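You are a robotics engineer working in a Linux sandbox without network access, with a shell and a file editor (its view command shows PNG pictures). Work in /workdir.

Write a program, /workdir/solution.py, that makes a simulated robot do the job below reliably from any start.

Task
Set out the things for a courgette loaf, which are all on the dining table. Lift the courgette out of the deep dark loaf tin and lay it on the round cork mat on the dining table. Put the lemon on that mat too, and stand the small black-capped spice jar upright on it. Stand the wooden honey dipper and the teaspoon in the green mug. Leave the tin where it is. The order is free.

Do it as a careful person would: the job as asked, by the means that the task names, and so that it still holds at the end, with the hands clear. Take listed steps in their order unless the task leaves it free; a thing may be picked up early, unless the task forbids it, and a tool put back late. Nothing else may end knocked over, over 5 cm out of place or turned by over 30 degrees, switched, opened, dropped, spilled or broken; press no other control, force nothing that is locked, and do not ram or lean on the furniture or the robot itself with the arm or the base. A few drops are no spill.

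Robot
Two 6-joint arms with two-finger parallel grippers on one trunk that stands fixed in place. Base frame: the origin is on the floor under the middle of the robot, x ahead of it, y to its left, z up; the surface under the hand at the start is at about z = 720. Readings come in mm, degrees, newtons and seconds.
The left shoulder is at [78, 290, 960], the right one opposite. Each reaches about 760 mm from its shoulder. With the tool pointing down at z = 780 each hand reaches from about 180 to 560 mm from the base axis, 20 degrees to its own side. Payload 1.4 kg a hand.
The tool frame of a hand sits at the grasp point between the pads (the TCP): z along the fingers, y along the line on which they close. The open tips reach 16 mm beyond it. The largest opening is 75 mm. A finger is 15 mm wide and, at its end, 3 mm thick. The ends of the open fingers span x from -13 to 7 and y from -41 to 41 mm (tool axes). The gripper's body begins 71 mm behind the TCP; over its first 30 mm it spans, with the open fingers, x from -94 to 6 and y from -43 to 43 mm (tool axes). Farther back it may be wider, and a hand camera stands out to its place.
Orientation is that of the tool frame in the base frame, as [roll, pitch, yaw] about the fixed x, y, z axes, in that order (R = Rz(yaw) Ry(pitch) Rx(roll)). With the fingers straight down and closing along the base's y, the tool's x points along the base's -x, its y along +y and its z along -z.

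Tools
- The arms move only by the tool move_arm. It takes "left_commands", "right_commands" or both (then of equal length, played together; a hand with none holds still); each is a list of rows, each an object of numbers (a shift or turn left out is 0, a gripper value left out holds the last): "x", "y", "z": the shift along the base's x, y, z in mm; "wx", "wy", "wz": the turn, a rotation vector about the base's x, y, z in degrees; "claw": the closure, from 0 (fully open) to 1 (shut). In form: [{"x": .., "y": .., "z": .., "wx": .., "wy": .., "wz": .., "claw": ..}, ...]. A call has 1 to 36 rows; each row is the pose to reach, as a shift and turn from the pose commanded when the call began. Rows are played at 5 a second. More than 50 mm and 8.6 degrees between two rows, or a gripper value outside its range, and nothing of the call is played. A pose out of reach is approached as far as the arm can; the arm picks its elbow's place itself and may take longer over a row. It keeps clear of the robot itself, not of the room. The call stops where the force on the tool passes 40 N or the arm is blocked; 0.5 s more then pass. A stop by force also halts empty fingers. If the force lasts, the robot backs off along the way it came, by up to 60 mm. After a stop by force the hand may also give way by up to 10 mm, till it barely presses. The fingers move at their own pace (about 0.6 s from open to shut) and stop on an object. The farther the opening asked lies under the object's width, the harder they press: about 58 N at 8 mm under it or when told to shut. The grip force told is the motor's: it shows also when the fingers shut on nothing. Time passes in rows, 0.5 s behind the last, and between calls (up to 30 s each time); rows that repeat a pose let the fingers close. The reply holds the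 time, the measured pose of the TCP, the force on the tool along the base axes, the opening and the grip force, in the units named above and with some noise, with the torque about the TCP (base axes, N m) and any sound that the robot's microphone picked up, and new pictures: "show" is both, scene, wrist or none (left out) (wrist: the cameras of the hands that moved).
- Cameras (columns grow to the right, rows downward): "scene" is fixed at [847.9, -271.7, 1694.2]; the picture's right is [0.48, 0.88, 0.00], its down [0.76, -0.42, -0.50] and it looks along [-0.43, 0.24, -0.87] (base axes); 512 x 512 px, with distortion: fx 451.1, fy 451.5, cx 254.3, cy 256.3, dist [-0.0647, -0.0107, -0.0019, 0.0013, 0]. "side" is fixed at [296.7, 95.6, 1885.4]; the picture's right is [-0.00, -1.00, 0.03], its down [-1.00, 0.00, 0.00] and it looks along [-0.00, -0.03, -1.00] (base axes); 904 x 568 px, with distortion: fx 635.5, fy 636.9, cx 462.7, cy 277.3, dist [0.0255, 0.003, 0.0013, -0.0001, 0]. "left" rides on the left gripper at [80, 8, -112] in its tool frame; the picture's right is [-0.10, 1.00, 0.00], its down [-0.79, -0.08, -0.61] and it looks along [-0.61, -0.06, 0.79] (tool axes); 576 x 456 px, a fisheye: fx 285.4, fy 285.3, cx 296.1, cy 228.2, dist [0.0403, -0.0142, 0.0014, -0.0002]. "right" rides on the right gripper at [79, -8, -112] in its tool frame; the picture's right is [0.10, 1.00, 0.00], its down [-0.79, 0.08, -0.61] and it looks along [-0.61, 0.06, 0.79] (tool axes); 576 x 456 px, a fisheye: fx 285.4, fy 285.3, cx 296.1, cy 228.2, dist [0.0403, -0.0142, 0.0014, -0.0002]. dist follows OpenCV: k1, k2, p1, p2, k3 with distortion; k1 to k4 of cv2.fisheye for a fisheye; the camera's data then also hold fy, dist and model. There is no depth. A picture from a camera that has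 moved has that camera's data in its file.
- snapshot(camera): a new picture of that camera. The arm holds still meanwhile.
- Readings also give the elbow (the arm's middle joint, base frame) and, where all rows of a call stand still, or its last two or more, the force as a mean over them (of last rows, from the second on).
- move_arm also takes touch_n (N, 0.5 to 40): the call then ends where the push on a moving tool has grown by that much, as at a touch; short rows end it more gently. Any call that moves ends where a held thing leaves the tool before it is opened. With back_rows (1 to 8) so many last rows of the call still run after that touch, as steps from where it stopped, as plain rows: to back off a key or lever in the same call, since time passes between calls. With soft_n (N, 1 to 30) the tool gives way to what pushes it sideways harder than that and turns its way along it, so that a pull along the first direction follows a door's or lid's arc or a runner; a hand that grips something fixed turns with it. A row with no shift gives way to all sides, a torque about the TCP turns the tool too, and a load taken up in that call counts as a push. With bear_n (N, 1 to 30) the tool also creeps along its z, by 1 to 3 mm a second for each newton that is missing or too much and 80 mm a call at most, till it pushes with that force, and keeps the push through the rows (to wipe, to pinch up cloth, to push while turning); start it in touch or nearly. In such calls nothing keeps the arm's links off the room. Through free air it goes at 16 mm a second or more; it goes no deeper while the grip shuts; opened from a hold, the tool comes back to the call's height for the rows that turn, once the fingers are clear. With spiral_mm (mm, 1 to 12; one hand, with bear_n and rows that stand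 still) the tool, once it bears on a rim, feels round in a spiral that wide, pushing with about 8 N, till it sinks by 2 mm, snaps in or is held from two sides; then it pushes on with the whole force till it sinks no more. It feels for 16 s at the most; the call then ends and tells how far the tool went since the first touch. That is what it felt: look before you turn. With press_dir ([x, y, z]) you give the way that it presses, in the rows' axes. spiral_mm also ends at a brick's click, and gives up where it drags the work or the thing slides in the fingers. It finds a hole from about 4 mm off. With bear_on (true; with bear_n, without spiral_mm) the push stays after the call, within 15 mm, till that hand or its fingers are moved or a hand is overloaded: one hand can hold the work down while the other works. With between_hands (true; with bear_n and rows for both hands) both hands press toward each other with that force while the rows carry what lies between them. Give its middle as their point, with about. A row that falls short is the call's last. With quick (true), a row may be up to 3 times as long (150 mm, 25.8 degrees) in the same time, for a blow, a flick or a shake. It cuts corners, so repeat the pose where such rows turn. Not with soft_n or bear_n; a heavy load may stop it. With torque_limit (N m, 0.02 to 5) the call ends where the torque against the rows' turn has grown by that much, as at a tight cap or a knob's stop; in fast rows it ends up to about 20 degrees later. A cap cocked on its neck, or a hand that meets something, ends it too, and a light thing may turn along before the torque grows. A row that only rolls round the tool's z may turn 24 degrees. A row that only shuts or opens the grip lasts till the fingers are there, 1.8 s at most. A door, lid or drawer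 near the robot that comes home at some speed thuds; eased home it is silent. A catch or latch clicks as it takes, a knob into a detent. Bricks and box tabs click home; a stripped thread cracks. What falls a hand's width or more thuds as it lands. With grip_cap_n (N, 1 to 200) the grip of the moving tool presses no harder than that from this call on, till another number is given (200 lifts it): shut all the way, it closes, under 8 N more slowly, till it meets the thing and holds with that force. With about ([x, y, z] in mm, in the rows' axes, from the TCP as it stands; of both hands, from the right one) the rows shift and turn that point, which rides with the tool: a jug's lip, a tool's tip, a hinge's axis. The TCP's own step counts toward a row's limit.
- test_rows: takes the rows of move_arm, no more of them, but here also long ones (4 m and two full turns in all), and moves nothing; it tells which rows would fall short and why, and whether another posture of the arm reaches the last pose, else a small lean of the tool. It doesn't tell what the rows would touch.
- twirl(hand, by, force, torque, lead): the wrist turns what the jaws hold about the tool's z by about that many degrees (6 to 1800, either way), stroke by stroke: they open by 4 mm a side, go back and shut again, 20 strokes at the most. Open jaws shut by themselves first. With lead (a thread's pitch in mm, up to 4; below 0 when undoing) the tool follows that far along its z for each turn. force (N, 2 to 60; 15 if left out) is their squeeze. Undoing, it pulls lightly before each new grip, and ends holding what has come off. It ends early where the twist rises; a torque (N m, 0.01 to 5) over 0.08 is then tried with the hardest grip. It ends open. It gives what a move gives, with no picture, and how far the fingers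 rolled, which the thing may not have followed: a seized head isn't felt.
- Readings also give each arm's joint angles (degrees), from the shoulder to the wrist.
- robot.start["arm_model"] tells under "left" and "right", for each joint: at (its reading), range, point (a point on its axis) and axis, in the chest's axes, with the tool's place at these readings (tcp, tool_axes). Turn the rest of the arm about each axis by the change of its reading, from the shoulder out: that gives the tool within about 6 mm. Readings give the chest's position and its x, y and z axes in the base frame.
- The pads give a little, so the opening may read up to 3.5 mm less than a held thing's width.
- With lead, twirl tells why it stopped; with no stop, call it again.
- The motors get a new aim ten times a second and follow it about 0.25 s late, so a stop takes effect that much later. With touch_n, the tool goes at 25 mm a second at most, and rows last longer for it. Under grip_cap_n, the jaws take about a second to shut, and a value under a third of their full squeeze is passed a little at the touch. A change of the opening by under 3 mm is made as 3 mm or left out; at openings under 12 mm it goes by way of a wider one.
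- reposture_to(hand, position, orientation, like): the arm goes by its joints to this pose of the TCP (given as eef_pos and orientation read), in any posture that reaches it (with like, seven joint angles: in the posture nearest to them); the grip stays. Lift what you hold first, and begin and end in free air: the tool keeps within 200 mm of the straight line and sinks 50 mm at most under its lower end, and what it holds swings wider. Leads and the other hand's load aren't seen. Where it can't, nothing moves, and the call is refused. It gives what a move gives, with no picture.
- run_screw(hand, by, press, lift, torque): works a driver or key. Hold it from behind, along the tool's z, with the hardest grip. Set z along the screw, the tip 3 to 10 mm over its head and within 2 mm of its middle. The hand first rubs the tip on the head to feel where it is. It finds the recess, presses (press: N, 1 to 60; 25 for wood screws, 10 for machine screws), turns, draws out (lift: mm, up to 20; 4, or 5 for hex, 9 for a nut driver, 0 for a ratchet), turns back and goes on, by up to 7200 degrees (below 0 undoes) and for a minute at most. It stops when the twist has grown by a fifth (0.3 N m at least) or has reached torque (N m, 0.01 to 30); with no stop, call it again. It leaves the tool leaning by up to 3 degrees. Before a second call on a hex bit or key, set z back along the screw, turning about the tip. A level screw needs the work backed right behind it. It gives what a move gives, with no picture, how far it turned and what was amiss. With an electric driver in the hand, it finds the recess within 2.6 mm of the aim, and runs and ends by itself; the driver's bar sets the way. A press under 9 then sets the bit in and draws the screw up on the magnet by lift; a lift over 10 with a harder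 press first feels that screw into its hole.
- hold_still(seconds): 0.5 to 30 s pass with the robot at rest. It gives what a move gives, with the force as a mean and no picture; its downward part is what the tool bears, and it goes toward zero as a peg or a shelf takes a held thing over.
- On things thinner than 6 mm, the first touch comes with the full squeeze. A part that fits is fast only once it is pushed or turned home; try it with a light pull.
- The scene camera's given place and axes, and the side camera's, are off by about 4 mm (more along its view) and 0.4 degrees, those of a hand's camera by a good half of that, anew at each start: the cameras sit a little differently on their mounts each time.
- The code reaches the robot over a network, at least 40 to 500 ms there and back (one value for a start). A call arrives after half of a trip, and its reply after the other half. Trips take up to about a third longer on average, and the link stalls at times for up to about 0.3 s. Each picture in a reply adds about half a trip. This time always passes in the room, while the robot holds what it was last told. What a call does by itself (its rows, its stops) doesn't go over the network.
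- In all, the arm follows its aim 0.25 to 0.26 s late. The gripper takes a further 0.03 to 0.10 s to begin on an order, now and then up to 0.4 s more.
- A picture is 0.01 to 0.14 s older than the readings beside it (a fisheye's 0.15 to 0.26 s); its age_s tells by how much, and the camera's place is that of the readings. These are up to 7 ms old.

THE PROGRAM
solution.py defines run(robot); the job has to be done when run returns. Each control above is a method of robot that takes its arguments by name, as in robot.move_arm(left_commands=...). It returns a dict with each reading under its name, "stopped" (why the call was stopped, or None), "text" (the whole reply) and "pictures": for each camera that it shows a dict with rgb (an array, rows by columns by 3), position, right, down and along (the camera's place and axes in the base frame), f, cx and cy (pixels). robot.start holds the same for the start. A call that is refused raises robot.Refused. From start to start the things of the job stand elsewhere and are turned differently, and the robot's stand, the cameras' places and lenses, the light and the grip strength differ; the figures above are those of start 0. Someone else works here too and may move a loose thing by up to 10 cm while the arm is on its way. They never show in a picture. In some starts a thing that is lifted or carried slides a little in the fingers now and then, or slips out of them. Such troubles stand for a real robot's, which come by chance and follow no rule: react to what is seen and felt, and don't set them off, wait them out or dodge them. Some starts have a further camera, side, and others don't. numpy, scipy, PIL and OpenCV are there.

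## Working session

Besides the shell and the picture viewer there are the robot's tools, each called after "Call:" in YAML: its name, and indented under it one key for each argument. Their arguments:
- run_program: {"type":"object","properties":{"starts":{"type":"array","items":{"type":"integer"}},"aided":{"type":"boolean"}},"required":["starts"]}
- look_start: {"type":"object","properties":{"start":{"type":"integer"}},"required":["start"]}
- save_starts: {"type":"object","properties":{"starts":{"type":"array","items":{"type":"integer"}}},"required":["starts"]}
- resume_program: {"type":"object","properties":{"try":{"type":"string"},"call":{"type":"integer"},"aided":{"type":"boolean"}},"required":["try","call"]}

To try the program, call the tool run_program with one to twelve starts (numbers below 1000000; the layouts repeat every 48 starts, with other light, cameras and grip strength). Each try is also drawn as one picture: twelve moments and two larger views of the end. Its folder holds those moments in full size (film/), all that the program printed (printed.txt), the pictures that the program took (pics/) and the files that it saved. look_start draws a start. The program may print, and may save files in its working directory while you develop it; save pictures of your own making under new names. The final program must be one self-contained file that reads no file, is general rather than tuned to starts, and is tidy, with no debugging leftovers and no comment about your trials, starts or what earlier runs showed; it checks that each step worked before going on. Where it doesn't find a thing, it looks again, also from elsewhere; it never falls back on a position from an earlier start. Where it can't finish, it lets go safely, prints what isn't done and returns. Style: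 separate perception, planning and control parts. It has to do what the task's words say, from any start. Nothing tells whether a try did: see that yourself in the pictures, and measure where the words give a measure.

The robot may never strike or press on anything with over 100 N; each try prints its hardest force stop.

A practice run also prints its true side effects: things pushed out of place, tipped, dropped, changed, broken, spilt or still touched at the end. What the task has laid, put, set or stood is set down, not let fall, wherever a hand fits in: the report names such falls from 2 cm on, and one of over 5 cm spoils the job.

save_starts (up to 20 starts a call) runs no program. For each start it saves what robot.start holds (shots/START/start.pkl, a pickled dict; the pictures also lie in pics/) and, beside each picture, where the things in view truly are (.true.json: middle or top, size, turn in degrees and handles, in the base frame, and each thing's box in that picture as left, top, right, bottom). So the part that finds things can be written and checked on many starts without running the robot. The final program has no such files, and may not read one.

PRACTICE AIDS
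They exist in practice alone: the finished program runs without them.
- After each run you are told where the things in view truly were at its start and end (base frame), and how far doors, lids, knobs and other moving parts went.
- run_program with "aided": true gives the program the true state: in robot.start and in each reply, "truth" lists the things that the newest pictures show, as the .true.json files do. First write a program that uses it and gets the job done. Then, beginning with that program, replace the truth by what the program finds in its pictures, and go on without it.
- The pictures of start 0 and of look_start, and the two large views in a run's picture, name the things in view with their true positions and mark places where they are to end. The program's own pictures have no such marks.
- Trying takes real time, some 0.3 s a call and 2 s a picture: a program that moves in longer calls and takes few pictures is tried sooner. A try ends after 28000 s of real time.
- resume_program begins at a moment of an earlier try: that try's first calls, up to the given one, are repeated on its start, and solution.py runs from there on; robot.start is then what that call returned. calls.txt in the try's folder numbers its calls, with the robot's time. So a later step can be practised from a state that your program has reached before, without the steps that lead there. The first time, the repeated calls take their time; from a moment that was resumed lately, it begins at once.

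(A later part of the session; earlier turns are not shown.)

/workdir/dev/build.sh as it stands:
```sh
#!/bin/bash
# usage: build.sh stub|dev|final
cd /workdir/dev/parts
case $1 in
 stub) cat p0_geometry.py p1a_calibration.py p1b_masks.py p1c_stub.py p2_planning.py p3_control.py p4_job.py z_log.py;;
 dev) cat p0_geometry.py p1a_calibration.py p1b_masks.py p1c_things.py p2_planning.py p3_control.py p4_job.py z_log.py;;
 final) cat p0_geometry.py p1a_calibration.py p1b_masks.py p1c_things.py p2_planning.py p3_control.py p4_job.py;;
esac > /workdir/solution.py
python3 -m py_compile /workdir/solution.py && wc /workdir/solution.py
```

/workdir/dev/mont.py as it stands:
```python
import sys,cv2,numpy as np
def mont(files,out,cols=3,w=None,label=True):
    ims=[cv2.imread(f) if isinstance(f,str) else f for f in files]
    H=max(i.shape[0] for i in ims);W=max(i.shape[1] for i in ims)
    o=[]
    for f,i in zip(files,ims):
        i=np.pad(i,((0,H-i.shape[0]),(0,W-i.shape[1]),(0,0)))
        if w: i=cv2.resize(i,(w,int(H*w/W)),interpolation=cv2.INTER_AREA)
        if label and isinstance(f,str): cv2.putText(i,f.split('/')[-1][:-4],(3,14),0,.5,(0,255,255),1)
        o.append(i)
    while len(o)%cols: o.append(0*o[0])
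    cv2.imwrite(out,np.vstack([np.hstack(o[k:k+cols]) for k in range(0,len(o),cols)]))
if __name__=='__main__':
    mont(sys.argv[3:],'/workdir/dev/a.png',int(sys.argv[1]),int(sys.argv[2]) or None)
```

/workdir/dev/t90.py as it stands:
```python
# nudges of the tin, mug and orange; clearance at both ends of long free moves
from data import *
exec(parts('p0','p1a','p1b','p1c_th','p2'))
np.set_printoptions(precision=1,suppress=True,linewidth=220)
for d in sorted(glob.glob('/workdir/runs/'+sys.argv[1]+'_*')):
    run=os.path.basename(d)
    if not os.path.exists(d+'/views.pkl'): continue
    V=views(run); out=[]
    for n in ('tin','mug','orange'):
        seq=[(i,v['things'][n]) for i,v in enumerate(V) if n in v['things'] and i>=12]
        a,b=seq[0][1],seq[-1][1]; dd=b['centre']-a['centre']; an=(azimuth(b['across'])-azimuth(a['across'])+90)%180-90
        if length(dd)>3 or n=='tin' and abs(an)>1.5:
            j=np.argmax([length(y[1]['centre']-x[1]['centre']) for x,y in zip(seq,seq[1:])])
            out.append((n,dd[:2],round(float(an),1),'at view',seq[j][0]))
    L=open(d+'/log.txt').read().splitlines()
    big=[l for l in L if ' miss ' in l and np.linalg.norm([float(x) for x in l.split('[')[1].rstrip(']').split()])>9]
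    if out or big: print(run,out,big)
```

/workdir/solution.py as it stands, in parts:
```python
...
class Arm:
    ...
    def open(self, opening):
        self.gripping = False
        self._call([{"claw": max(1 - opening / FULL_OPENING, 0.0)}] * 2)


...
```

Call:
run_program:
  starts: [3072,3120,3168,3098,3146,3114,3186,3201,3207,3213,3219,3225]

```text
start 3072: the program ran to its end; ended at 527 s after 247 calls; force stops 0; side effects: none; picture: runs/032_start3072/film.png
truly, at the start (base frame, mm): courgette middle [320.0, 110.0, 747.0], turned -90.0 degrees; round place mat middle [460.0, -230.0, 723.0], turned -90.0 degrees; lemon middle [192.0, 9.0, 748.0], turned 132.0 degrees; jar of cinnamon middle [483.0, -5.0, 762.0], turned -145.0 degrees; honey dipper middle [389.0, 338.0, 732.0], turned -171.0 degrees; stoneware mug middle [491.0, 182.0, 764.0], turned -64.0 degrees; teaspoon middle [200.0, 100.0, 727.0], turned 0.0 degrees; loaf tin middle [320.0, 110.0, 755.0], turned -90.0 degrees; orange middle [650.0, 50.0, 755.0], turned -90.0 degrees
truly, at the end (base frame, mm): courgette middle [460.0, -301.0, 749.0], turned -180.0 degrees; round place mat middle [460.0, -230.0, 723.0], turned -90.0 degrees; lemon middle [396.0, -177.0, 754.0], turned 77.0 degrees; jar of cinnamon middle [510.0, -158.0, 768.0], turned -138.0 degrees; honey dipper middle [481.0, 182.0, 790.0], turned 101.0 degrees; stoneware mug middle [491.0, 182.0, 764.0], turned -64.0 degrees; teaspoon middle [495.0, 187.0, 785.0], turned 87.0 degrees
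lemon: it slipped from the fingers
jar: it isn't where it was
calls 247 views 84 cpu 84

start 3120: the program ran to its end; ended at 508 s after 256 calls; force stops 0; side effects: none; picture: runs/032_start3120/film.png
truly, at the start (base frame, mm): courgette middle [320.0, 110.0, 747.0], turned -90.0 degrees; round place mat middle [460.0, -230.0, 723.0], turned -90.0 degrees; lemon middle [192.0, 9.0, 748.0], turned 132.0 degrees; jar of cinnamon middle [483.0, -5.0, 762.0], turned -145.0 degrees; honey dipper middle [389.0, 338.0, 732.0], turned -171.0 degrees; stoneware mug middle [491.0, 182.0, 764.0], turned -64.0 degrees; teaspoon middle [200.0, 100.0, 727.0], turned 0.0 degrees; loaf tin middle [320.0, 110.0, 755.0], turned -90.0 degrees; orange middle [650.0, 50.0, 755.0], turned -90.0 degrees
truly, at the end (base frame, mm): courgette middle [461.0, -301.0, 749.0], turned -180.0 degrees; round place mat middle [460.0, -230.0, 723.0], turned -90.0 degrees; lemon middle [390.0, -189.0, 754.0], turned 10.0 degrees; jar of cinnamon middle [505.0, -158.0, 768.0], turned -149.0 degrees; honey dipper middle [496.0, 191.0, 784.0], turned 178.0 degrees; stoneware mug middle [491.0, 182.0, 764.0], turned -64.0 degrees; teaspoon middle [497.0, 219.0, 791.0], turned -117.0 degrees
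lemon: something holds the hand back
spoon: there is no room for the hand
calls 256 views 88 cpu 102

start 3168: the program ran to its end; ended at 432 s after 227 calls; force stops 0; side effects: none; picture: runs/032_start3168/film.png
truly, at the start (base frame, mm): courgette middle [320.0, 110.0, 747.0], turned -90.0 degrees; round place mat middle [460.0, -230.0, 723.0], turned -90.0 degrees; lemon middle [192.0, 9.0, 748.0], turned 132.0 degrees; jar of cinnamon middle [483.0, -5.0, 762.0], turned -145.0 degrees; honey dipper middle [389.0, 338.0, 732.0], turned -171.0 degrees; stoneware mug middle [491.0, 182.0, 764.0], turned -64.0 degrees; teaspoon middle [200.0, 100.0, 727.0], turned 0.0 degrees; loaf tin middle [320.0, 110.0, 755.0], turned -90.0 degrees
truly, at the end (base frame, mm): courgette middle [457.0, -301.0, 749.0], turned 180.0 degrees; round place mat middle [460.0, -230.0, 723.0], turned -90.0 degrees; lemon middle [397.0, -182.0, 754.0], turned 61.0 degrees; jar of cinnamon middle [507.0, -157.0, 768.0], turned -145.0 degrees; honey dipper middle [483.0, 180.0, 790.0], turned 95.0 degrees; stoneware mug middle [491.0, 182.0, 764.0], turned -64.0 degrees; teaspoon middle [513.0, 195.0, 794.0], turned 166.0 degrees
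calls 227 views 83 cpu 73

start 3098: the program ran to its end; ended at 346 s after 181 calls; force stops 0; side effects: none; picture: runs/032_start3098/film.png
truly, at the start (base frame, mm): courgette middle [320.0, 160.0, 747.0], turned -90.0 degrees; round place mat middle [460.0, -180.0, 723.0], turned -90.0 degrees; lemon middle [201.0, 33.0, 748.0], turned -98.0 degrees; jar of cinnamon middle [507.0, 78.0, 762.0], turned -11.0 degrees; honey dipper middle [287.0, 361.0, 732.0], turned -16.0 degrees; stoneware mug middle [465.0, 289.0, 764.0], turned -96.0 degrees; teaspoon middle [220.0, 203.0, 727.0], turned -85.0 degrees; loaf tin middle [320.0, 160.0, 755.0], turned -90.0 degrees
truly, at the end (base frame, mm): courgette middle [462.0, -252.0, 749.0], turned 179.0 degrees; round place mat middle [460.0, -180.0, 723.0], turned -90.0 degrees; lemon middle [396.0, -99.0, 754.0], turned -126.0 degrees; jar of cinnamon middle [510.0, -106.0, 768.0], turned -12.0 degrees; honey dipper middle [473.0, 293.0, 787.0], turned 59.0 degrees; stoneware mug middle [465.0, 289.0, 764.0], turned -96.0 degrees; teaspoon middle [484.0, 306.0, 786.0], turned 179.0 degrees
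calls 181 views 66 cpu 60

start 3146: the program ran to its end; ended at 399 s after 215 calls; force stops 0; side effects: none; picture: runs/032_start3146/film.png
truly, at the start (base frame, mm): courgette middle [320.0, 160.0, 747.0], turned -90.0 degrees; round place mat middle [460.0, -180.0, 723.0], turned -90.0 degrees; lemon middle [201.0, 33.0, 748.0], turned -98.0 degrees; jar of cinnamon middle [507.0, 78.0, 762.0], turned -11.0 degrees; honey dipper middle [287.0, 361.0, 732.0], turned -16.0 degrees; stoneware mug middle [465.0, 289.0, 764.0], turned -96.0 degrees; teaspoon middle [220.0, 203.0, 727.0], turned -85.0 degrees; loaf tin middle [320.0, 160.0, 755.0], turned -90.0 degrees; orange middle [650.0, 100.0, 755.0], turned -90.0 degrees
truly, at the end (base frame, mm): courgette middle [461.0, -251.0, 749.0], turned -179.0 degrees; round place mat middle [460.0, -180.0, 723.0], turned -90.0 degrees; lemon middle [396.0, -99.0, 754.0], turned -136.0 degrees; jar of cinnamon middle [510.0, -105.0, 768.0], turned -10.0 degrees; honey dipper middle [478.0, 286.0, 790.0], turned 135.0 degrees; stoneware mug middle [465.0, 289.0, 764.0], turned -96.0 degrees; teaspoon middle [464.0, 296.0, 782.0], turned 78.0 degrees
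spoon: it has moved too far in the fingers
spoon: a move was stopped: stopped in row 8 (left hand): the held thing left the tool; the commanded pose is now the measured one
calls 215 views 79 cpu 68

start 3114: the program ran to its end; ended at 284 s after 168 calls; force stops 0; side effects: none; picture: runs/032_start3114/film.png
truly, at the start (base frame, mm): courgette middle [370.0, 60.0, 747.0], turned -90.0 degrees; round place mat middle [510.0, -280.0, 723.0], turned -90.0 degrees; lemon middle [261.0, -163.0, 748.0], turned 34.0 degrees; jar of cinnamon middle [548.0, 14.0, 762.0], turned 168.0 degrees; honey dipper middle [368.0, 215.0, 732.0], turned -180.0 degrees; stoneware mug middle [583.0, 177.0, 764.0], turned -9.0 degrees; teaspoon middle [246.0, 31.0, 727.0], turned 86.0 degrees; loaf tin middle [370.0, 60.0, 755.0], turned -90.0 degrees
truly, at the end (base frame, mm): courgette middle [510.0, -351.0, 749.0], turned -180.0 degrees; round place mat middle [510.0, -280.0, 723.0], turned -90.0 degrees; lemon middle [432.0, -230.0, 754.0], turned -15.0 degrees; jar of cinnamon middle [588.0, -208.0, 768.0], turned 150.0 degrees; honey dipper middle [576.0, 169.0, 786.0], turned 88.0 degrees; stoneware mug middle [583.0, 177.0, 764.0], turned -9.0 degrees; teaspoon middle [580.0, 191.0, 786.0], turned -146.0 degrees
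spoon: it isn't where it was
calls 168 views 61 cpu 49

start 3186: the program ran to its end; ended at 303 s after 174 calls; force stops 0; side effects: none; picture: runs/032_start3186/film.png
truly, at the start (base frame, mm): courgette middle [370.0, 110.0, 747.0], turned -90.0 degrees; round place mat middle [510.0, -230.0, 723.0], turned -90.0 degrees; lemon middle [203.0, -34.0, 748.0], turned 62.0 degrees; jar of cinnamon middle [494.0, 22.0, 762.0], turned 116.0 degrees; honey dipper middle [528.0, 281.0, 732.0], turned -48.0 degrees; stoneware mug middle [672.0, 160.0, 764.0], turned 17.0 degrees; teaspoon middle [256.0, 121.0, 727.0], turned -97.0 degrees; loaf tin middle [370.0, 110.0, 755.0], turned -90.0 degrees
truly, at the end (base frame, mm): courgette middle [508.0, -301.0, 749.0], turned 180.0 degrees; round place mat middle [510.0, -230.0, 723.0], turned -90.0 degrees; lemon middle [442.0, -192.0, 754.0], turned 7.0 degrees; jar of cinnamon middle [563.0, -157.0, 768.0], turned 86.0 degrees; honey dipper middle [666.0, 159.0, 784.0], turned -145.0 degrees; stoneware mug middle [672.0, 162.0, 764.0], turned 20.0 degrees; teaspoon middle [653.0, 143.0, 783.0], turned 81.0 degrees
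spoon: the fingers didn't get it
calls 174 views 62 cpu 50

start 3201: the program ran to its end; ended at 285 s after 160 calls; force stops 0; side effects: none; picture: runs/032_start3201/film.png
truly, at the start (base frame, mm): courgette middle [420.0, 110.0, 747.0], turned -90.0 degrees; round place mat middle [560.0, -230.0, 723.0], turned -90.0 degrees; lemon middle [309.0, -191.0, 748.0], turned 138.0 degrees; jar of cinnamon middle [661.0, 1.0, 762.0], turned -29.0 degrees; honey dipper middle [554.0, 323.0, 732.0], turned -133.0 degrees; stoneware mug middle [618.0, 118.0, 764.0], turned -143.0 degrees; teaspoon middle [289.0, 59.0, 727.0], turned 91.0 degrees; loaf tin middle [420.0, 110.0, 755.0], turned -90.0 degrees
truly, at the end (base frame, mm): courgette middle [562.0, -300.0, 749.0], turned -165.0 degrees; round place mat middle [560.0, -230.0, 723.0], turned -90.0 degrees; lemon middle [488.0, -185.0, 754.0], turned 105.0 degrees; jar of cinnamon middle [614.0, -156.0, 768.0], turned -20.0 degrees; honey dipper middle [641.0, 118.0, 786.0], turned 83.0 degrees; stoneware mug middle [618.0, 118.0, 764.0], turned -143.0 degrees; teaspoon middle [647.0, 140.0, 786.0], turned -154.0 degrees
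calls 160 views 59 cpu 45

start 3207: the program ran to its end; ended at 275 s after 158 calls; force stops 0; side effects: none; picture: runs/032_start3207/film.png
truly, at the start (base frame, mm): courgette middle [370.0, 110.0, 747.0], turned -90.0 degrees; round place mat middle [510.0, -230.0, 723.0], turned -90.0 degrees; lemon middle [271.0, -102.0, 748.0], turned 49.0 degrees; jar of cinnamon middle [521.0, -7.0, 762.0], turned -46.0 degrees; honey dipper middle [519.0, 371.0, 732.0], turned 27.0 degrees; stoneware mug middle [582.0, 255.0, 764.0], turned 90.0 degrees; teaspoon middle [260.0, 116.0, 727.0], turned -90.0 degrees; loaf tin middle [370.0, 110.0, 755.0], turned -90.0 degrees
truly, at the end (base frame, mm): courgette middle [513.0, -301.0, 749.0], turned -165.0 degrees; round place mat middle [510.0, -230.0, 723.0], turned -90.0 degrees; lemon middle [435.0, -184.0, 754.0], turned 31.0 degrees; jar of cinnamon middle [561.0, -157.0, 768.0], turned -66.0 degrees; honey dipper middle [586.0, 220.0, 786.0], turned 57.0 degrees; stoneware mug middle [582.0, 255.0, 764.0], turned 90.0 degrees; teaspoon middle [599.0, 233.0, 786.0], turned 179.0 degrees
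calls 158 views 58 cpu 45

start 3213: the program ran to its end; ended at 265 s after 160 calls; force stops 0; side effects: none; picture: runs/032_start3213/film.png
truly, at the start (base frame, mm): courgette middle [370.0, 110.0, 747.0], turned -90.0 degrees; round place mat middle [510.0, -230.0, 723.0], turned -90.0 degrees; lemon middle [249.0, -89.0, 748.0], turned 90.0 degrees; jar of cinnamon middle [601.0, 17.0, 762.0], turned -85.0 degrees; honey dipper middle [450.0, 385.0, 732.0], turned -44.0 degrees; stoneware mug middle [522.0, 130.0, 764.0], turned 159.0 degrees; teaspoon middle [228.0, 97.0, 727.0], turned 93.0 degrees; loaf tin middle [370.0, 110.0, 755.0], turned -90.0 degrees
truly, at the end (base frame, mm): courgette middle [510.0, -301.0, 749.0], turned 180.0 degrees; round place mat middle [510.0, -230.0, 723.0], turned -90.0 degrees; lemon middle [438.0, -183.0, 754.0], turned 65.0 degrees; jar of cinnamon middle [563.0, -155.0, 768.0], turned -97.0 degrees; honey dipper middle [554.0, 125.0, 787.0], turned 133.0 degrees; stoneware mug middle [522.0, 130.0, 764.0], turned 159.0 degrees; teaspoon middle [544.0, 136.0, 784.0], turned -136.0 degrees
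spoon: a move was stopped: stopped in row 1 (left hand): the held thing left the tool; the commanded pose is now the measured one
calls 160 views 59 cpu 46

start 3219: the program ran to its end; ended at 293 s after 164 calls; force stops 0; side effects: none; picture: runs/032_start3219/film.png
truly, at the start (base frame, mm): courgette middle [420.0, 60.0, 747.0], turned -90.0 degrees; round place mat middle [560.0, -280.0, 723.0], turned -90.0 degrees; lemon middle [324.0, -158.0, 748.0], turned -177.0 degrees; jar of cinnamon middle [599.0, -21.0, 762.0], turned 41.0 degrees; honey dipper middle [608.0, 296.0, 732.0], turned -162.0 degrees; stoneware mug middle [631.0, 145.0, 764.0], turned 87.0 degrees; teaspoon middle [286.0, 63.0, 727.0], turned 105.0 degrees; loaf tin middle [420.0, 60.0, 755.0], turned -90.0 degrees
truly, at the end (base frame, mm): courgette middle [558.0, -352.0, 749.0], turned -165.0 degrees; round place mat middle [560.0, -280.0, 723.0], turned -90.0 degrees; lemon middle [488.0, -233.0, 754.0], turned 150.0 degrees; jar of cinnamon middle [612.0, -206.0, 768.0], turned 33.0 degrees; honey dipper middle [643.0, 116.0, 785.0], turned 99.0 degrees; stoneware mug middle [631.0, 145.0, 764.0], turned 87.0 degrees; teaspoon middle [644.0, 127.0, 784.0], turned -164.0 degrees
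dipper: there is no room for the hand
calls 164 views 58 cpu 44

start 3225: the program ran to its end; ended at 292 s after 153 calls; force stops 0; side effects: none; picture: runs/032_start3225/film.png
truly, at the start (base frame, mm): courgette middle [370.0, 160.0, 747.0], turned -90.0 degrees; round place mat middle [510.0, -180.0, 723.0], turned -90.0 degrees; lemon middle [208.0, -3.0, 748.0], turned -50.0 degrees; jar of cinnamon middle [488.0, 46.0, 762.0], turned 78.0 degrees; honey dipper middle [412.0, 414.0, 732.0], turned 31.0 degrees; stoneware mug middle [564.0, 322.0, 764.0], turned 79.0 degrees; teaspoon middle [238.0, 156.0, 727.0], turned -94.0 degrees; loaf tin middle [370.0, 160.0, 755.0], turned -90.0 degrees
truly, at the end (base frame, mm): courgette middle [514.0, -249.0, 749.0], turned -165.0 degrees; round place mat middle [510.0, -180.0, 723.0], turned -90.0 degrees; lemon middle [438.0, -128.0, 754.0], turned -76.0 degrees; jar of cinnamon middle [564.0, -106.0, 768.0], turned 69.0 degrees; honey dipper middle [558.0, 316.0, 786.0], turned -109.0 degrees; stoneware mug middle [564.0, 322.0, 764.0], turned 79.0 degrees; teaspoon middle [572.0, 283.0, 789.0], turned 79.0 degrees
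calls 153 views 57 cpu 45
```

```bash
cd /workdir/dev; cat ends.py; python3 ends.py 032; python3 t90.py '032_*' 2>&1 | tail -20; grep -h "drag [0-9]" ../runs/032_*/log.txt | cut -c1-150
```

```text
# montage of the last film frame of every start of a run
import sys,glob,cv2,numpy as np
from mont import mont
ims=[]
for d in sorted(glob.glob(f'/workdir/runs/{sys.argv[1]}_*'),key=lambda d:int(d.split('start')[1])):
    f=sorted(glob.glob(d+'/film/*.png'))[-1]; im=cv2.imread(f); h,w=im.shape[:2]
    im=im[int(.2*h):int(.93*h),int(.17*w):int(.83*w)]
    cv2.putText(im,d.split('_')[-1],(3,22),0,.8,(0,255,255),2); ims.append(im)
rows=[ims[i:i+5]+[np.zeros_like(ims[0])]*(5-len(ims[i:i+5])) for i in range(0,len(ims),5)]
cv2.imwrite('a.png',np.vstack([np.hstack(r) for r in rows]))
c165 v54 spoon left drag 2.1 [18.5  0.1  9.1] [-98.   -0.   19.7] [  -0. -200.    0.]
c131 v47 spoon left drag 2.8 [-63.7   0.5  10. ] [83.9 -0.  54.4] [  0. 100.   0.]
c149 v50 spoon left drag 2.4 [13.3  0.4  9.1] [-98.6  -0.   16.5] [  -0. -200.    0.]
c164 v55 spoon left drag 2.3 [16.4  0.4  9.2] [-98.5  -0.   17.3] [  -0. -150.    0.]
c175 v58 spoon left drag 1.8 [23.6  0.2  9.1] [-98.1  -0.   19.5] [  -0. -150.    0.]
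c120 v44 spoon left drag 3.6 [35.2  0.2  9.1] [-98.6  -0.   16.8] [  -0. -250.    0.]
c131 v45 spoon left drag 2.2 [19.8  0.1  9.1] [-99.4  -0.   11. ] [  -0. -200.    0.]
```

View /workdir/dev/a.png

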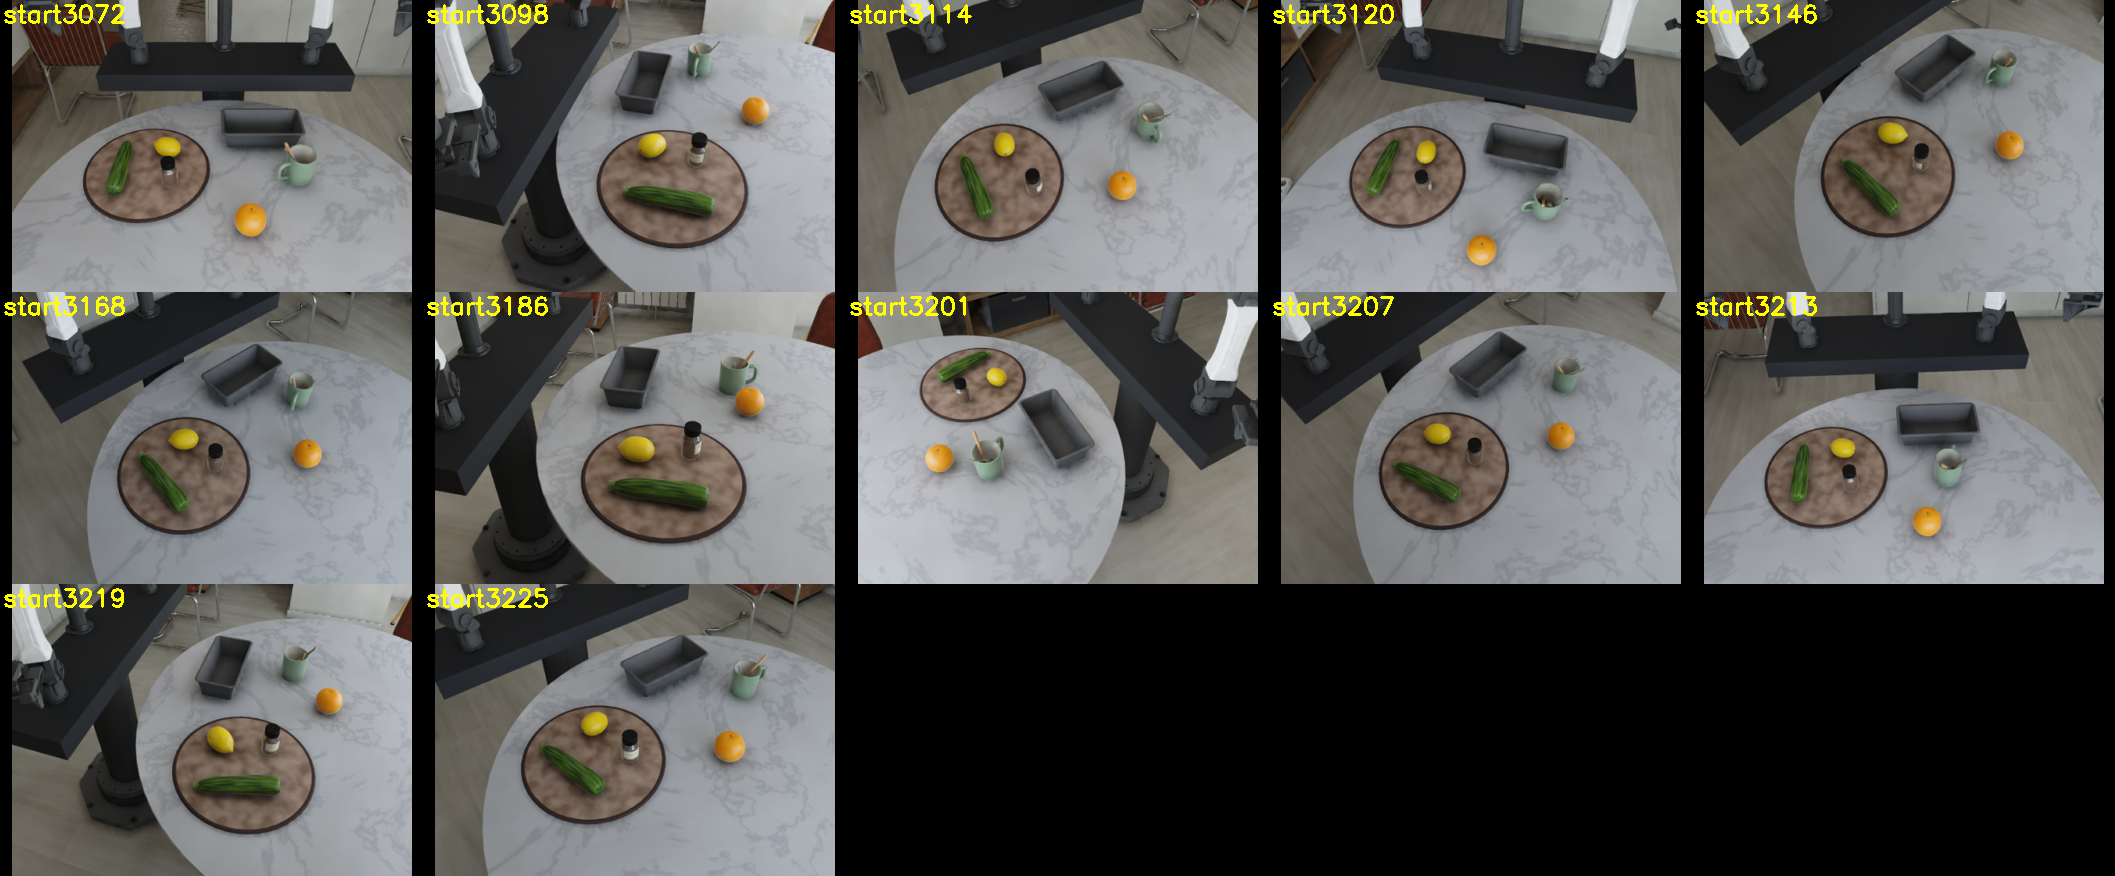

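```bash
cd /workdir/dev; grep -B22 -A12 "something holds" ../runs/032_start3120/log.txt | cut -c1-170; echo; grep -A40 "drag 2.4" ../runs/032_start3120/log.txt | grep -v "miss\|arrived\|cost inf" | cut -c1-170; echo; grep -A16 -B6 "moved too far" ../runs/032_start3146/log.txt | cut -c1-190;  grep -h "standoff\|least gap" ../runs/032_*/log.txt | awk '/least/{print $NF}' | sort -n | head
```

```text
c29 v11   arrived [-4.5  2.1 -1. ]
c31 v13   look right scene
c31 v13   load courgette [1.7 0.  0.4] [ 98.8  -0.  -15.6] width 41.5 z 767.8 814.8
c38 v13   landed None [0.5 0.5 2.9] [5.0, -0.5, -3.1]
c42 v15   look right scene
c42 v15 lemon right grasps 0 spots 1062 cost inf
c42 v15   path least gap 47.4
c43 v15   arrived [1.5 0.  8. ]
c43 v15 lemon left grasps 0 spots 1062 cost inf
c43 v15 lemon right grasps 0 spots 544 cost inf
c43 v15 lemon left grasps 0 spots 2120 cost inf
c43 v15 lemon right grasps 66 spots 1062 cost 12.8 hold [5.3 2.9 6.7] axis [92.  -0.  39.1] open 73.7
c43 v15   standoff in [14.1  0.  14.1] 17.6 30.3
c43 v15   path least gap 30.3
c44 v15   arrived [-2.   0.5  4.7]
c45 v16   look right
c46 v16   miss [ 0.2 -0.4 -0.8]
c47 v16   miss [ 1.1 -1.  -0.2]
c48 v17   look right
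c49 v17   miss [ 0.5 -2.1 -0.5]
c50 v17   no registration
c50 v18   look right
c53 v18 SETBACK something holds the hand back
c54 v18   standoff empty [ 27.7 -27.7   7.8] 4.8 28.4
c55 v18   path least gap 28.0
c56 v18   arrived [-2.  -2.6 -2.2]
c56 v18   visit right [194.    2.8 748.8]
c58 v20   look right scene
c58 v20 lemon right grasps 0 spots 1060 cost inf
c58 v20   path least gap 38.1
c59 v20   arrived [-2.9 -0.9 -1.1]
c59 v20 lemon left grasps 24 spots 1060 cost 17.6 hold [8.1 2.8 6.5] axis [96.7 -0.  25.3] open 72.8
c59 v20   standoff in [19.6  0.   3.9] 13.4 33.0
c59 v20   path least gap 30.7
c60 v20   arrived [-0.2  0.1 -0.6]

c149 v50 spoon left drag 2.4 [13.3  0.4  9.1] [-98.6  -0.   16.5] [  -0. -200.    0.]
c149 v50   path least gap 21.5
c151 v51   look left
c153 v51   no registration
c153 v52   look left
c155 v52   no registration
c155 v53   look left
c158 v53   standoff empty [39.2  0.   7.8] -10.3 29.6
c159 v53   path least gap 27.8
c160 v53   path least gap 50.0
c161 v53   visit right [ 201.2 -108.8  726.7]
c163 v55   look right scene
c163 v55   path least gap 45.8
c164 v55 spoon left drag 2.3 [16.4  0.4  9.2] [-98.5  -0.   17.3] [  -0. -150.    0.]
c164 v55   path least gap 20.9
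c166 v55   no registration
c166 v56   look left
c168 v56   no registration
c168 v57   look left
c172 v57   no registration
c172 v58   look left
c172 v58 SETBACK there is no room for the hand
c173 v58   standoff empty [28.3  0.  28.3] -2.1 35.4
c174 v58   path least gap 37.8

c160 v56   standoff loaded [ 9.6 12.9 47.3] 17.2 31.6
c161 v56   path least gap 36.1
c163 v56   arrived [-1.9  3.1 -3.5]
c165 v58   look left scene
c165 v58   load spoon [-24.7   0.   20.3] [-95.7  -0.   28.9] width 1.8 z 833.5 964.8
c165 v58   in hand  head moved [ -2.4  12.9 -15.9]
c165 v58 SETBACK it has moved too far in the fingers
c168 v60   look left scene
c168 v60   load spoon [-25.3   3.2  16.4] [-98.3  13.9  11.7] width 1.8 z 841.8 960.6
c168 v60   place 6912 none
c170 v62   look left scene
c170 v62   load spoon [-25.3   3.2  16.4] [-98.3  13.9  11.7] width 1.8 z 841.7 960.5
c170 v62   place 2634 [450.  390.  726.7] [96.6 25.9  0. ]
c170 v62   path least gap 42.5
c171 v62   arrived [-2.7 -1.9 -2.3]
c173 v64   look left scene
c173 v64   load spoon [-25.3   3.2  16.4] [-98.3  13.9  11.7] width 1.8 z 762.4 783.8
c180 v64   landed None [ 3.9  1.7 -0.3] [3.6, 1.4, 1.4]
c182 v64   path least gap 26.9
c183 v64   arrived [-2.6  1.5 -1.5]
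c183 v64   visit left [454.1 391.8 726.7]
c185 v66   look left scene
c185 v66 spoon left grasps 500 spots 6912 cost 4.6 hold [-32.1   0.1   8.7] axis [-88.3  -0.   46.9] open 39.3
20.6
20.7
20.9
21.1
21.2
21.4
21.5
21.5
22.3
22.6
```

```bash
cd /workdir/dev; ./build.sh final; cp ../solution.py final_033.py; awk 'length>120' ../solution.py | wc -l; python3 -m pyflakes ../solution.py 2>&1 | head; grep -n "open(\|pickle\|truth\|print(\|import " ../solution.py; grep -n "#" ../solution.py | cut -c1-160; python3 - <<'E'
import ast,re,collections
src=open('/workdir/solution.py').read(); t=ast.parse(src)
names=[n.name for n in ast.walk(t) if isinstance(n,(ast.FunctionDef,ast.ClassDef))]
for n in t.body:
    if isinstance(n,ast.Assign):
        names+=[x.id for tg in n.targets for x in ast.walk(tg) if isinstance(x,ast.Name)]
print('unused',[n for n in set(names) if len(re.findall(r'\b'+n+r'\b',src))<2])
E
```

```text
  2383  13755 119402 /workdir/solution.py
0
python3.13: No module named pyflakes
8:import copy
9:from contextlib import suppress
10:from dataclasses import dataclass, replace
11:from itertools import product
13:import cv2
14:import numpy as np
15:from scipy.optimize import minimize
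16:from scipy.spatial.transform import Rotation
2042:    def open(self, opening):
2129:            print(f"{name}: not found")
2321:                print(f"{arm.load.name}: {setback}")
2336:                arm.open(max(release_opening(name), arm.opening + 6))
2351:                print(f"{name}: no hand can take it")
2362:                print(f"{name}: {setback}")
2379:        print("Not done:", ", ".join(undone))
18:# ----------------------------------------------------------------------------
19:# Geometry
20:# ----------------------------------------------------------------------------
213:# The arm. Its joints are azimuth, shoulder, elbow, wrist pitch, wrist yaw and
214:# roll, counted alike on both sides; at zero it points straight up.
285:# A finger, from its tip back: z, the least and greatest x, and its thickness.
323:# The things, as outlines turned about their axis: (place along it, radius).
472:# ----------------------------------------------------------------------------
473:# Perception: where the cameras and the hands truly are
474:# ----------------------------------------------------------------------------
822:# ----------------------------------------------------------------------------
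823:# Perception: the things
824:# ----------------------------------------------------------------------------
826:# The parts of a thing: one in its telling colour, a utensil's handle, the
827:# tin's rim, a part with no telling colour, and a hollow.
831:# The hue and the chroma of the coloured things against the marble's white,
832:# each as a range with soft ends.
839:# The things in the order of looking, with the weights of colour and of edges
840:# under which a good match scores about one.
845:# The things whose parts or blurred outlines may pass for another.
848:# Changes of a pose from which a fit may start.
1381:# ----------------------------------------------------------------------------
1382:# Planning
1383:# ----------------------------------------------------------------------------
1387:# The clearance that a quick move should have at its ends, where the arm may stray by a centimetre.
1389:# How high a thing is carried, and how far it may slide down in the fingers unnoticed.
1396:# For each way of taking a thing, the least, the best and the greatest of: the
1397:# place along the thing, the fingers' lean along it, their swing round it, their
1398:# skew about the vertical, and their opening.
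1410:# Behind this place the spoon's handle lies too flat on the table to be pinched.
1525:    # Grasps
1670:    # Places
1789:    # Ways and viewpoints
1884:# ----------------------------------------------------------------------------
1885:# Control
1886:# ----------------------------------------------------------------------------
1889:# Paces: the most that the tool shifts, that it turns and that a joint turns in one row.
2047:# ----------------------------------------------------------------------------
2048:# The job
2049:# ----------------------------------------------------------------------------
2051:# The things in the order of work, each with the arm that is tried first.
2057:# A spoon that has rolled between the fingers is held by its faces, and then firmly.
2078:    # Looking
2132:    # Moving
2177:    # Taking
2252:    # Putting
2339:    # The whole
unused ['__len__', '__mul__']
```

```bash
cd /workdir/dev; cat parts/p1a_calibration.py
```

```text
# ----------------------------------------------------------------------------
# Perception: where the cameras and the hands truly are
# ----------------------------------------------------------------------------

TABLE_RADIUS = 567.0
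PATCH = 16


def blur(image, sigma):
    return cv2.GaussianBlur(image, (0, 0), sigma)


def grown(mask, pixels):
    """The mask widened, or narrowed if pixels is negative."""
    kernel = np.ones((2 * abs(pixels) + 1,) * 2, np.uint8)
    return (cv2.dilate if pixels > 0 else cv2.erode)(mask.astype(np.uint8), kernel) > 0


def sample(image, pixels):
    flat = np.asarray(pixels, np.float32).reshape(-1, pixels.shape[-2], 2)
    if not flat.size:
        return np.zeros(pixels.shape[:-1], np.float32)
    return cv2.remap(np.asarray(image, np.float32), flat, None, cv2.INTER_LINEAR).reshape(pixels.shape[:-1])


def masked_blur(image, mask, sigma):
    weight = mask.astype(np.float32)
    return blur(image * weight, sigma) / (blur(weight, sigma) + 1e-4)


def log_grey(rgb):
    return np.log(rgb.astype(np.float32).mean(-1) + 5)


def log_colours(rgb, sigma):
    """Brightness, red against green and blue against green, as logarithms."""
    logs = np.log(blur(rgb.astype(np.float32), sigma) + 5)
    return np.stack([logs.mean(-1), logs[..., 0] - logs[..., 1], logs[..., 2] - logs[..., 1]], -1)


def bare_marble(rgb, table):
    """Those of the table's pixels that show nothing but its top, and their colour."""
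    colours = log_colours(rgb, 1.0)
    if table.sum() < 200:
        return np.zeros_like(table), np.array([4.8, 0.0, 0.03])
    light = colours[..., 0]
    white = np.median(colours[table & (light >= np.median(light[table]))], 0)
    smooth = np.abs(blur(light, 0.7) - blur(light, 2.0)) < 0.035
    bare = table & smooth & (length(colours[..., 1:] - white[1:]) < 0.09) & (light > white[0] - 0.9)
    return grown(grown(bare, -3), 2), white


def texture(grey, mask, sigma):
    """The fine pattern within the mask, brought to an even contrast."""
    pattern = (masked_blur(grey, mask, sigma) - masked_blur(grey, mask, 7)) * mask
    return pattern / np.sqrt(blur(pattern * pattern, 10) + 0.006 ** 2)


def find_disc(camera, inside, radius, z):
    """The centre of the level disc that covers a mask best, refined on the picture's edges."""
    x, y = np.meshgrid(np.arange(-400.0, 1800, 8), np.arange(-1200.0, 1200, 8))
    pixels = camera.project(np.stack([x, y, np.full_like(x, z)], -1))
    votes = (2 * sample(inside, pixels) - 1) * camera.shows(pixels)
    span = 8 * np.arange(-(radius // 8) - 6, radius // 8 + 7)
    away = np.hypot(*np.meshgrid(span, span))
    kernel = np.where(away < radius, 1.0, np.where(away < radius + 45, -1.5, 0.0))
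    best = cv2.filter2D(votes, -1, kernel, borderType=cv2.BORDER_CONSTANT).argmax()
    centres = np.column_stack(grid(x.flat[best] + np.arange(-24, 25, 2), y.flat[best] + np.arange(-24, 25, 2), [0]))
    rim, normals = circle((0, 0), radius, z, 150)
    inner, outer = (camera.project(centres[:, None] + rim + side * normals) for side in (-4, 4))
    grey = blur(log_grey(camera.rgb), 1.5)
    step = np.abs(sample(grey, inner) - sample(grey, outer)) * camera.shows(inner) * camera.shows(outer)
    return centres[np.minimum(step, 0.25).sum(-1).argmax(), :2]


def find_mat_and_table(camera):
    """The middle of the round patch of cork, and that of the round top on which it lies."""
    colours = log_colours(camera.rgb, 2.0)
    warmth = colours[..., 1] - colours[..., 2]
    warmth = warmth - np.percentile(warmth, 15)
    mat = find_disc(camera, (warmth > 0.22) & (warmth < 0.7), MAT_RADIUS - 3, MAT_Z)
    from_mat = length(camera.on_plane(camera.pixels(), MAT_Z)[..., :2] - mat)
    white = bare_marble(camera.rgb, (from_mat > MAT_RADIUS + 10) & (from_mat < MAT_RADIUS + 50))[1]
    marble = (length(colours[..., 1:] - white[1:]) < 0.055) & (colours[..., 0] > white[0] - 0.5)
    return mat, find_disc(camera, marble | (from_mat < MAT_RADIUS + 10), TABLE_RADIUS, TABLE_Z)


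class Calibration:
    """A Kalman filter for the errors of the arms' readings and of the cameras' places.

    The scene camera's picture serves as a map of the table top. Each picture
    of a hand's camera is matched to that map, by the pattern of the marble and
    the cork and by the rims of the table and the mat."""

    ARM_SPREADS = {"offset": [1.0, 1.2, 1.5, 3.5, 2.5, 2.5], "gain": [0.3] * 6,
                   "sag": [0.01, 0.1, 0.2, 0.6, 0.5, 0.4], "wander": [0.1, 0.1, 0.12, 0.25, 0.25, 0.3],
                   "base": [11, 9, 8, 0.5, 1.1, 0.2], "mount": [2.0, 2.0, 2.4, 0.22, 0.22, 0.22]}
    USUAL_JOINTS = np.array([0.0, 20.0, 100.0, 30.0, 0.0, 0.0])

    def __init__(self):
        spreads = {"scene": [4, 4, 6, 0.4, 0.4, 0.4], "table": [8, 8, 8], "mat": [6, 6]}
        spreads.update({(side, part): spread for side in SIDE for part, spread in self.ARM_SPREADS.items()})
        ends = np.cumsum([len(spread) for spread in spreads.values()])
        self.slots = {key: np.arange(end - len(spread), end) for (key, spread), end in zip(spreads.items(), ends)}
        self.state = np.zeros(ends[-1])
        self.covariance = np.diag(np.concatenate(list(spreads.values())) ** 2)
        self.load = dict.fromkeys(SIDE, 0.0)
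        self.last_joints = dict.fromkeys(SIDE, self.USUAL_JOINTS)
        self.map = None

    def part(self, key, state=None):
        return (self.state if state is None else state)[self.slots[key]]

    def _likeness(self, side, q):
        return np.exp(-(length(q - self.last_joints[side]) / 40) ** 2)

    def _error_terms(self, side, q):
        return {"offset": 1.0, "gain": (q - self.USUAL_JOINTS) / 50, "wander": self._likeness(side, q),
                "sag": NOMINAL[side].torques(q, self.load[side])}

    def joint_error(self, side, q):
        """What has to be added to the joints' readings."""
        return sum(term * self.part((side, name)) for name, term in self._error_terms(side, q).items())

    def linkage(self, side, state=None):
        return Linkage(side, self.part((side, "base"), state))

    def scene_camera(self, camera, state=None):
        return camera.at(camera.pose.nudged(self.part("scene", state)))

    def hand_camera(self, side, camera, q, state=None, terms=None):
        terms = terms or self._error_terms(side, q)
        error = sum(term * self.part((side, name), state) for name, term in terms.items())
        return camera.at(self.linkage(side, state).tool(q + error) * self.mounted(side, camera, q, state).pose)

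    def mounted(self, side, camera, q, state=None):
        """A hand's camera in the frame of its tool."""
        given = NOMINAL[side].tool(q).inverse() * camera.pose
        return camera.at(given.nudged(self.part((side, "mount"), state)))

    def edge_room(self, xy):
        table = self.part("table")
        return table[2] - length(xy - table[:2])

    def ground(self, camera, state=None):
        """For each pixel, the point of the table or the mat behind it, and masks of these two."""
        pixels = camera.pixels()
        rays = camera.rays(pixels)
        step = rays / np.minimum(rays[..., 2:], -1e-3)
        points, cork = (camera.pose.p + step * (z - camera.pose.p[2]) for z in (TABLE_Z, MAT_Z))
        from_mat = length(cork[..., :2] - self.part("mat", state))
        seen = camera.shows(pixels) & (rays[..., 2] < -0.25) & ~behind_beam(camera.pose.p, points)
        mat = seen & (from_mat < MAT_RADIUS - 20)
        table = seen & (from_mat > MAT_RADIUS + 8) & (self.edge_room(points[..., :2]) > 10)
        points[mat] = cork[mat]
        return points, table, mat

    def take_map(self, camera, hidden):
        """Finds the table and the mat in the scene camera's picture and keeps it as the map."""
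        mat, table = find_mat_and_table(camera)
        self.state[self.slots["table"]] = [*table, TABLE_RADIUS]
        self.state[self.slots["mat"]] = mat
        self._filter(lambda state: self.scene_camera(camera, state), hidden, ["scene"])
        _, table, mat = self.ground(self.scene_camera(camera))
        self.map = camera, log_grey(camera.rgb), (bare_marble(camera.rgb, table & ~hidden)[0] | mat) & ~hidden

    def register(self, side, camera, q, hidden):
        """Learns from a picture of a hand's camera. Tells whether it matched the map."""
        wander, kept = self.slots[side, "wander"], 0.9 * self._likeness(side, q)
        self.state[wander] *= kept
        self.covariance[wander] *= kept
        self.covariance[:, wander] *= kept
        self.covariance[wander, wander] += (1 - kept ** 2) * np.square(self.ARM_SPREADS["wander"])
        self.last_joints[side] = q
        terms = self._error_terms(side, q)
        scale = np.clip((camera.pose.p[2] - TABLE_Z) / 330, 0.4, 1)
        camera = camera.reduced(scale)
        hidden = cv2.resize(hidden.astype(np.float32), None, fx=scale, fy=scale, interpolation=cv2.INTER_AREA) > 0
        return self._filter(lambda state: self.hand_camera(side, camera, q, state, terms), hidden,
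                            ["scene"] + [(side, part) for part in self.ARM_SPREADS])

    def _rims(self, state, eye):
        """Points on the rims of the table and the mat and on the beam's front edges, with their normals."""
        table = self.part("table", state)
        beam = BEAM_CENTRE + BEAM_HALF * np.column_stack(grid([1], np.linspace(-0.95, 0.95, 30), [-1, 1]))
        mat, outward = circle(self.part("mat", state), MAT_RADIUS, MAT_Z, 60)
        mat[:, 2] -= 3 + 3 * np.tanh(dot(eye - mat, outward) / 30)
        rims = circle(table, table[2], TABLE_Z, 240), (mat, outward), (beam, np.tile(X, (len(beam), 1)))
        return np.vstack([rim[0] for rim in rims]), np.vstack([rim[1] for rim in rims])

    def _rim_cues(self, camera, state, hidden, reach):
        """Which points of the rims are in view, their normals in the picture, and
        how strong an edge lies at each step along these."""
        points, outward = self._rims(state, camera.pose.p)
        pixels = camera.project(points)
        tangents = unit(camera.project(points + np.cross(Z, outward)) - pixels)
        covered = (sample(grown(hidden, 3), pixels) > 0) | behind_beam(camera.pose.p, points)
        shown = np.flatnonzero(camera.shows(pixels, 6) & ~covered)
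        normals = tangents[shown, ::-1] * [1, -1]
        grey = blur(camera.rgb.astype(np.float32).mean(-1), 0.8 + reach / 30)
        profile = sample(grey, pixels[shown, None] + np.arange(-reach - 1, reach + 2)[:, None] * normals[:, None])
        return shown, normals, np.abs(profile[:, 2:] - profile[:, :-2]) / (profile.mean(-1, keepdims=True) + 5)

    def _patch_cues(self, camera, state, hidden, reach):
        """Patches of the map (pixel and height), the directions in which each has a
        pattern, and how well it matches the picture at each shift."""
        patches, firmness, scores = [], [], []
        if self.map is not None:
            map_camera, map_grey, map_mask = self.map
            points, table, mat = self.ground(camera, state)
            source = self.scene_camera(map_camera, state).project(points)
            known = (sample(map_mask, source) > 0.99) & (table | mat)
            bare, white = bare_marble(camera.rgb, grown(table | mat, reach) & ~hidden)
            warmth = (log_colours(camera.rgb, 1.5) - white) @ np.array([0, 1, -1])
            bare |= grown((warmth > 0.15) & (warmth < 0.6) & grown(mat, reach) & ~hidden, -4)
            margin = PATCH + reach
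            expected = np.pad(texture(sample(map_grey, source), known, 1.0), PATCH)
            seen = np.pad(texture(log_grey(camera.rgb), bare, 1.5), margin)
            step = 8 + len(hidden) // 38
            for row, column in 8 + step * np.argwhere((known & bare)[8::step, 8::step]):
                patch = expected[row:row + 2 * PATCH + 1, column:column + 2 * PATCH + 1]
                if (patch * patch).mean() > 0.2:
                    window = seen[row:row + 2 * margin + 1, column:column + 2 * margin + 1]
                    scores.append(cv2.matchTemplate(window, patch, cv2.TM_CCORR) / patch.size)
                    slopes = np.reshape(np.gradient(patch)[::-1], (2, -1))
                    tensor = slopes @ slopes.T
                    firmness.append(np.linalg.cholesky(2 * tensor / np.trace(tensor) + 1e-6 * np.eye(2)).T)
                    patches.append([*source[row, column], points[row, column, 2]])
        return (np.reshape(patches, (-1, 3)), np.reshape(firmness, (-1, 2, 2)),
                np.reshape(scores, (-1, 2 * reach + 1, 2 * reach + 1)))

    def _pixel_slopes(self, camera_for, state, slots, rims, patches):
        """How the rim points and the patches move in the picture with each value of the state."""
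        def pixels(state):
            camera = camera_for(state)
            points = self._rims(state, camera.pose.p)[0][rims]
            if len(patches):
                on_table = self.scene_camera(self.map[0], state).on_plane(patches[:, :2], patches[:, 2])
                points = np.vstack([points, on_table])
            return camera.project(points)

        middle = pixels(state)
        slopes = np.zeros(middle.shape + state.shape)
        for slot in slots:
            slopes[..., slot] = (pixels(state + 0.01 * (np.arange(len(state)) == slot)) - middle) / 0.01
        return slopes[:len(rims)], slopes[len(rims):]

    def _modes(self, slopes):
        """The six likely changes of the state that move the picture most."""
        root = np.linalg.cholesky(self.covariance)
        return root @ np.linalg.svd(slopes.reshape(-1, len(root)) @ root, full_matrices=False)[2][:6].T

    def _search(self, rim_slopes, edges, patch_slopes, scores, reach):
        """The change of the state under which most cues agree, by guided random sampling."""
        modes = self._modes(np.vstack([rim_slopes, patch_slopes.reshape(-1, len(self.state))]))
        edges = 0.4 * np.minimum(edges / 0.08, 1)
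        random, mean, covariance = np.random.default_rng(0), np.zeros(6), 1.3 * np.eye(6)
        for count in [5000] + [1200] * 7:
            draws = random.multivariate_normal(mean, covariance, count)
            along, shifts = (np.clip(np.rint(slopes @ modes @ draws.T).astype(int) + reach, 0, 2 * reach)
                             for slopes in (rim_slopes, patch_slopes))
            value = (np.take_along_axis(edges, along, 1).sum(0) - 0.3 * dot(draws, draws)
                     + scores[np.arange(len(scores))[:, None], shifts[:, 1], shifts[:, 0]].sum(0))
            best = draws[np.argsort(-value)[:60]]
            mean, covariance = best[:15].mean(0), 1.5 * np.cov(best.T)
        return modes @ best[0]

    def _filter(self, camera_for, hidden, parts):
        slots = np.concatenate([self.slots[key] for key in parts + ["table", "mat"]])
        state, information = self.state, np.linalg.inv(self.covariance)
        rims = self._rim_cues(camera_for(state), state, hidden, 1)[0]
        slopes = self._pixel_slopes(camera_for, state, slots, rims, np.zeros((0, 3)))[0]
        spread = np.sqrt(dot(slopes @ self.covariance, slopes).sum(-1))
        first = int(np.clip(2.5 * np.median(spread), 5, 48)) if len(rims) else 8
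        for reach in [first, 6, 4] if first > 8 else [first, 4]:
            camera = camera_for(state)
            rims, normals, edges = self._rim_cues(camera, state, hidden, reach)
            patches, firmness, scores = self._patch_cues(camera, state, hidden, reach)
            if len(rims) + 2 * len(patches) < 20:
                return False
            rim_slopes, patch_slopes = self._pixel_slopes(camera_for, state, slots, rims, patches)
            rim_slopes = np.einsum("ni,nik->nk", normals, rim_slopes)
            if reach > 8:
                state = state + self._search(rim_slopes, edges, patch_slopes, scores, reach)
                continue
            rim_shifts, rim_found = peaks(edges, 0.05)
            patch_shifts, patch_found = peaks(scores, 0.15)
            slopes = np.vstack([rim_slopes[rim_found], *(firmness @ patch_slopes)[patch_found]])
            shifts = np.append(rim_shifts[rim_found], apply(firmness, patch_shifts[:, ::-1])[patch_found])
            shifts, misses = shifts + slopes @ (state - self.state), shifts
            for scale in (3.0, 2.0, 1.2, 1.0, 1.0):
                weighted = slopes.T / (1 + (misses / scale) ** 2) / 2.0 ** 2
                covariance = np.linalg.inv(information + weighted @ slopes)
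                change = covariance @ weighted @ shifts
                misses = shifts - slopes @ change
            state = self.state + change
        agreeing = (np.abs(misses) < 1.2).sum()
        if agreeing < max(0.4 * (len(rims) + 2 * len(patches)), 50 if first > 20 else 15):
            return False
        self.state, self.covariance = state, (covariance + covariance.T) / 2
        return True


def peaks(scores, least):
    """For each row or square of scores, where its peak lies from its middle, and whether it has one."""
    count, shape = len(scores), np.array(scores.shape[1:])
    best = np.column_stack(np.unravel_index(scores.reshape(count, shape.prod()).argmax(1), shape))
    inner = np.clip(best, 1, shape - 2)

    def at(places):
        return scores[(np.arange(count), *places.T)]

    fine = [(at(inner - step) - at(inner + step)) / (2 * (at(inner - step) + at(inner + step)) - 4 * at(inner) - 1e-9)
            for step in np.eye(len(shape), dtype=int)]
    return inner + np.column_stack(fine) - shape // 2, (best == inner).all(1) & (at(best) > least)
```

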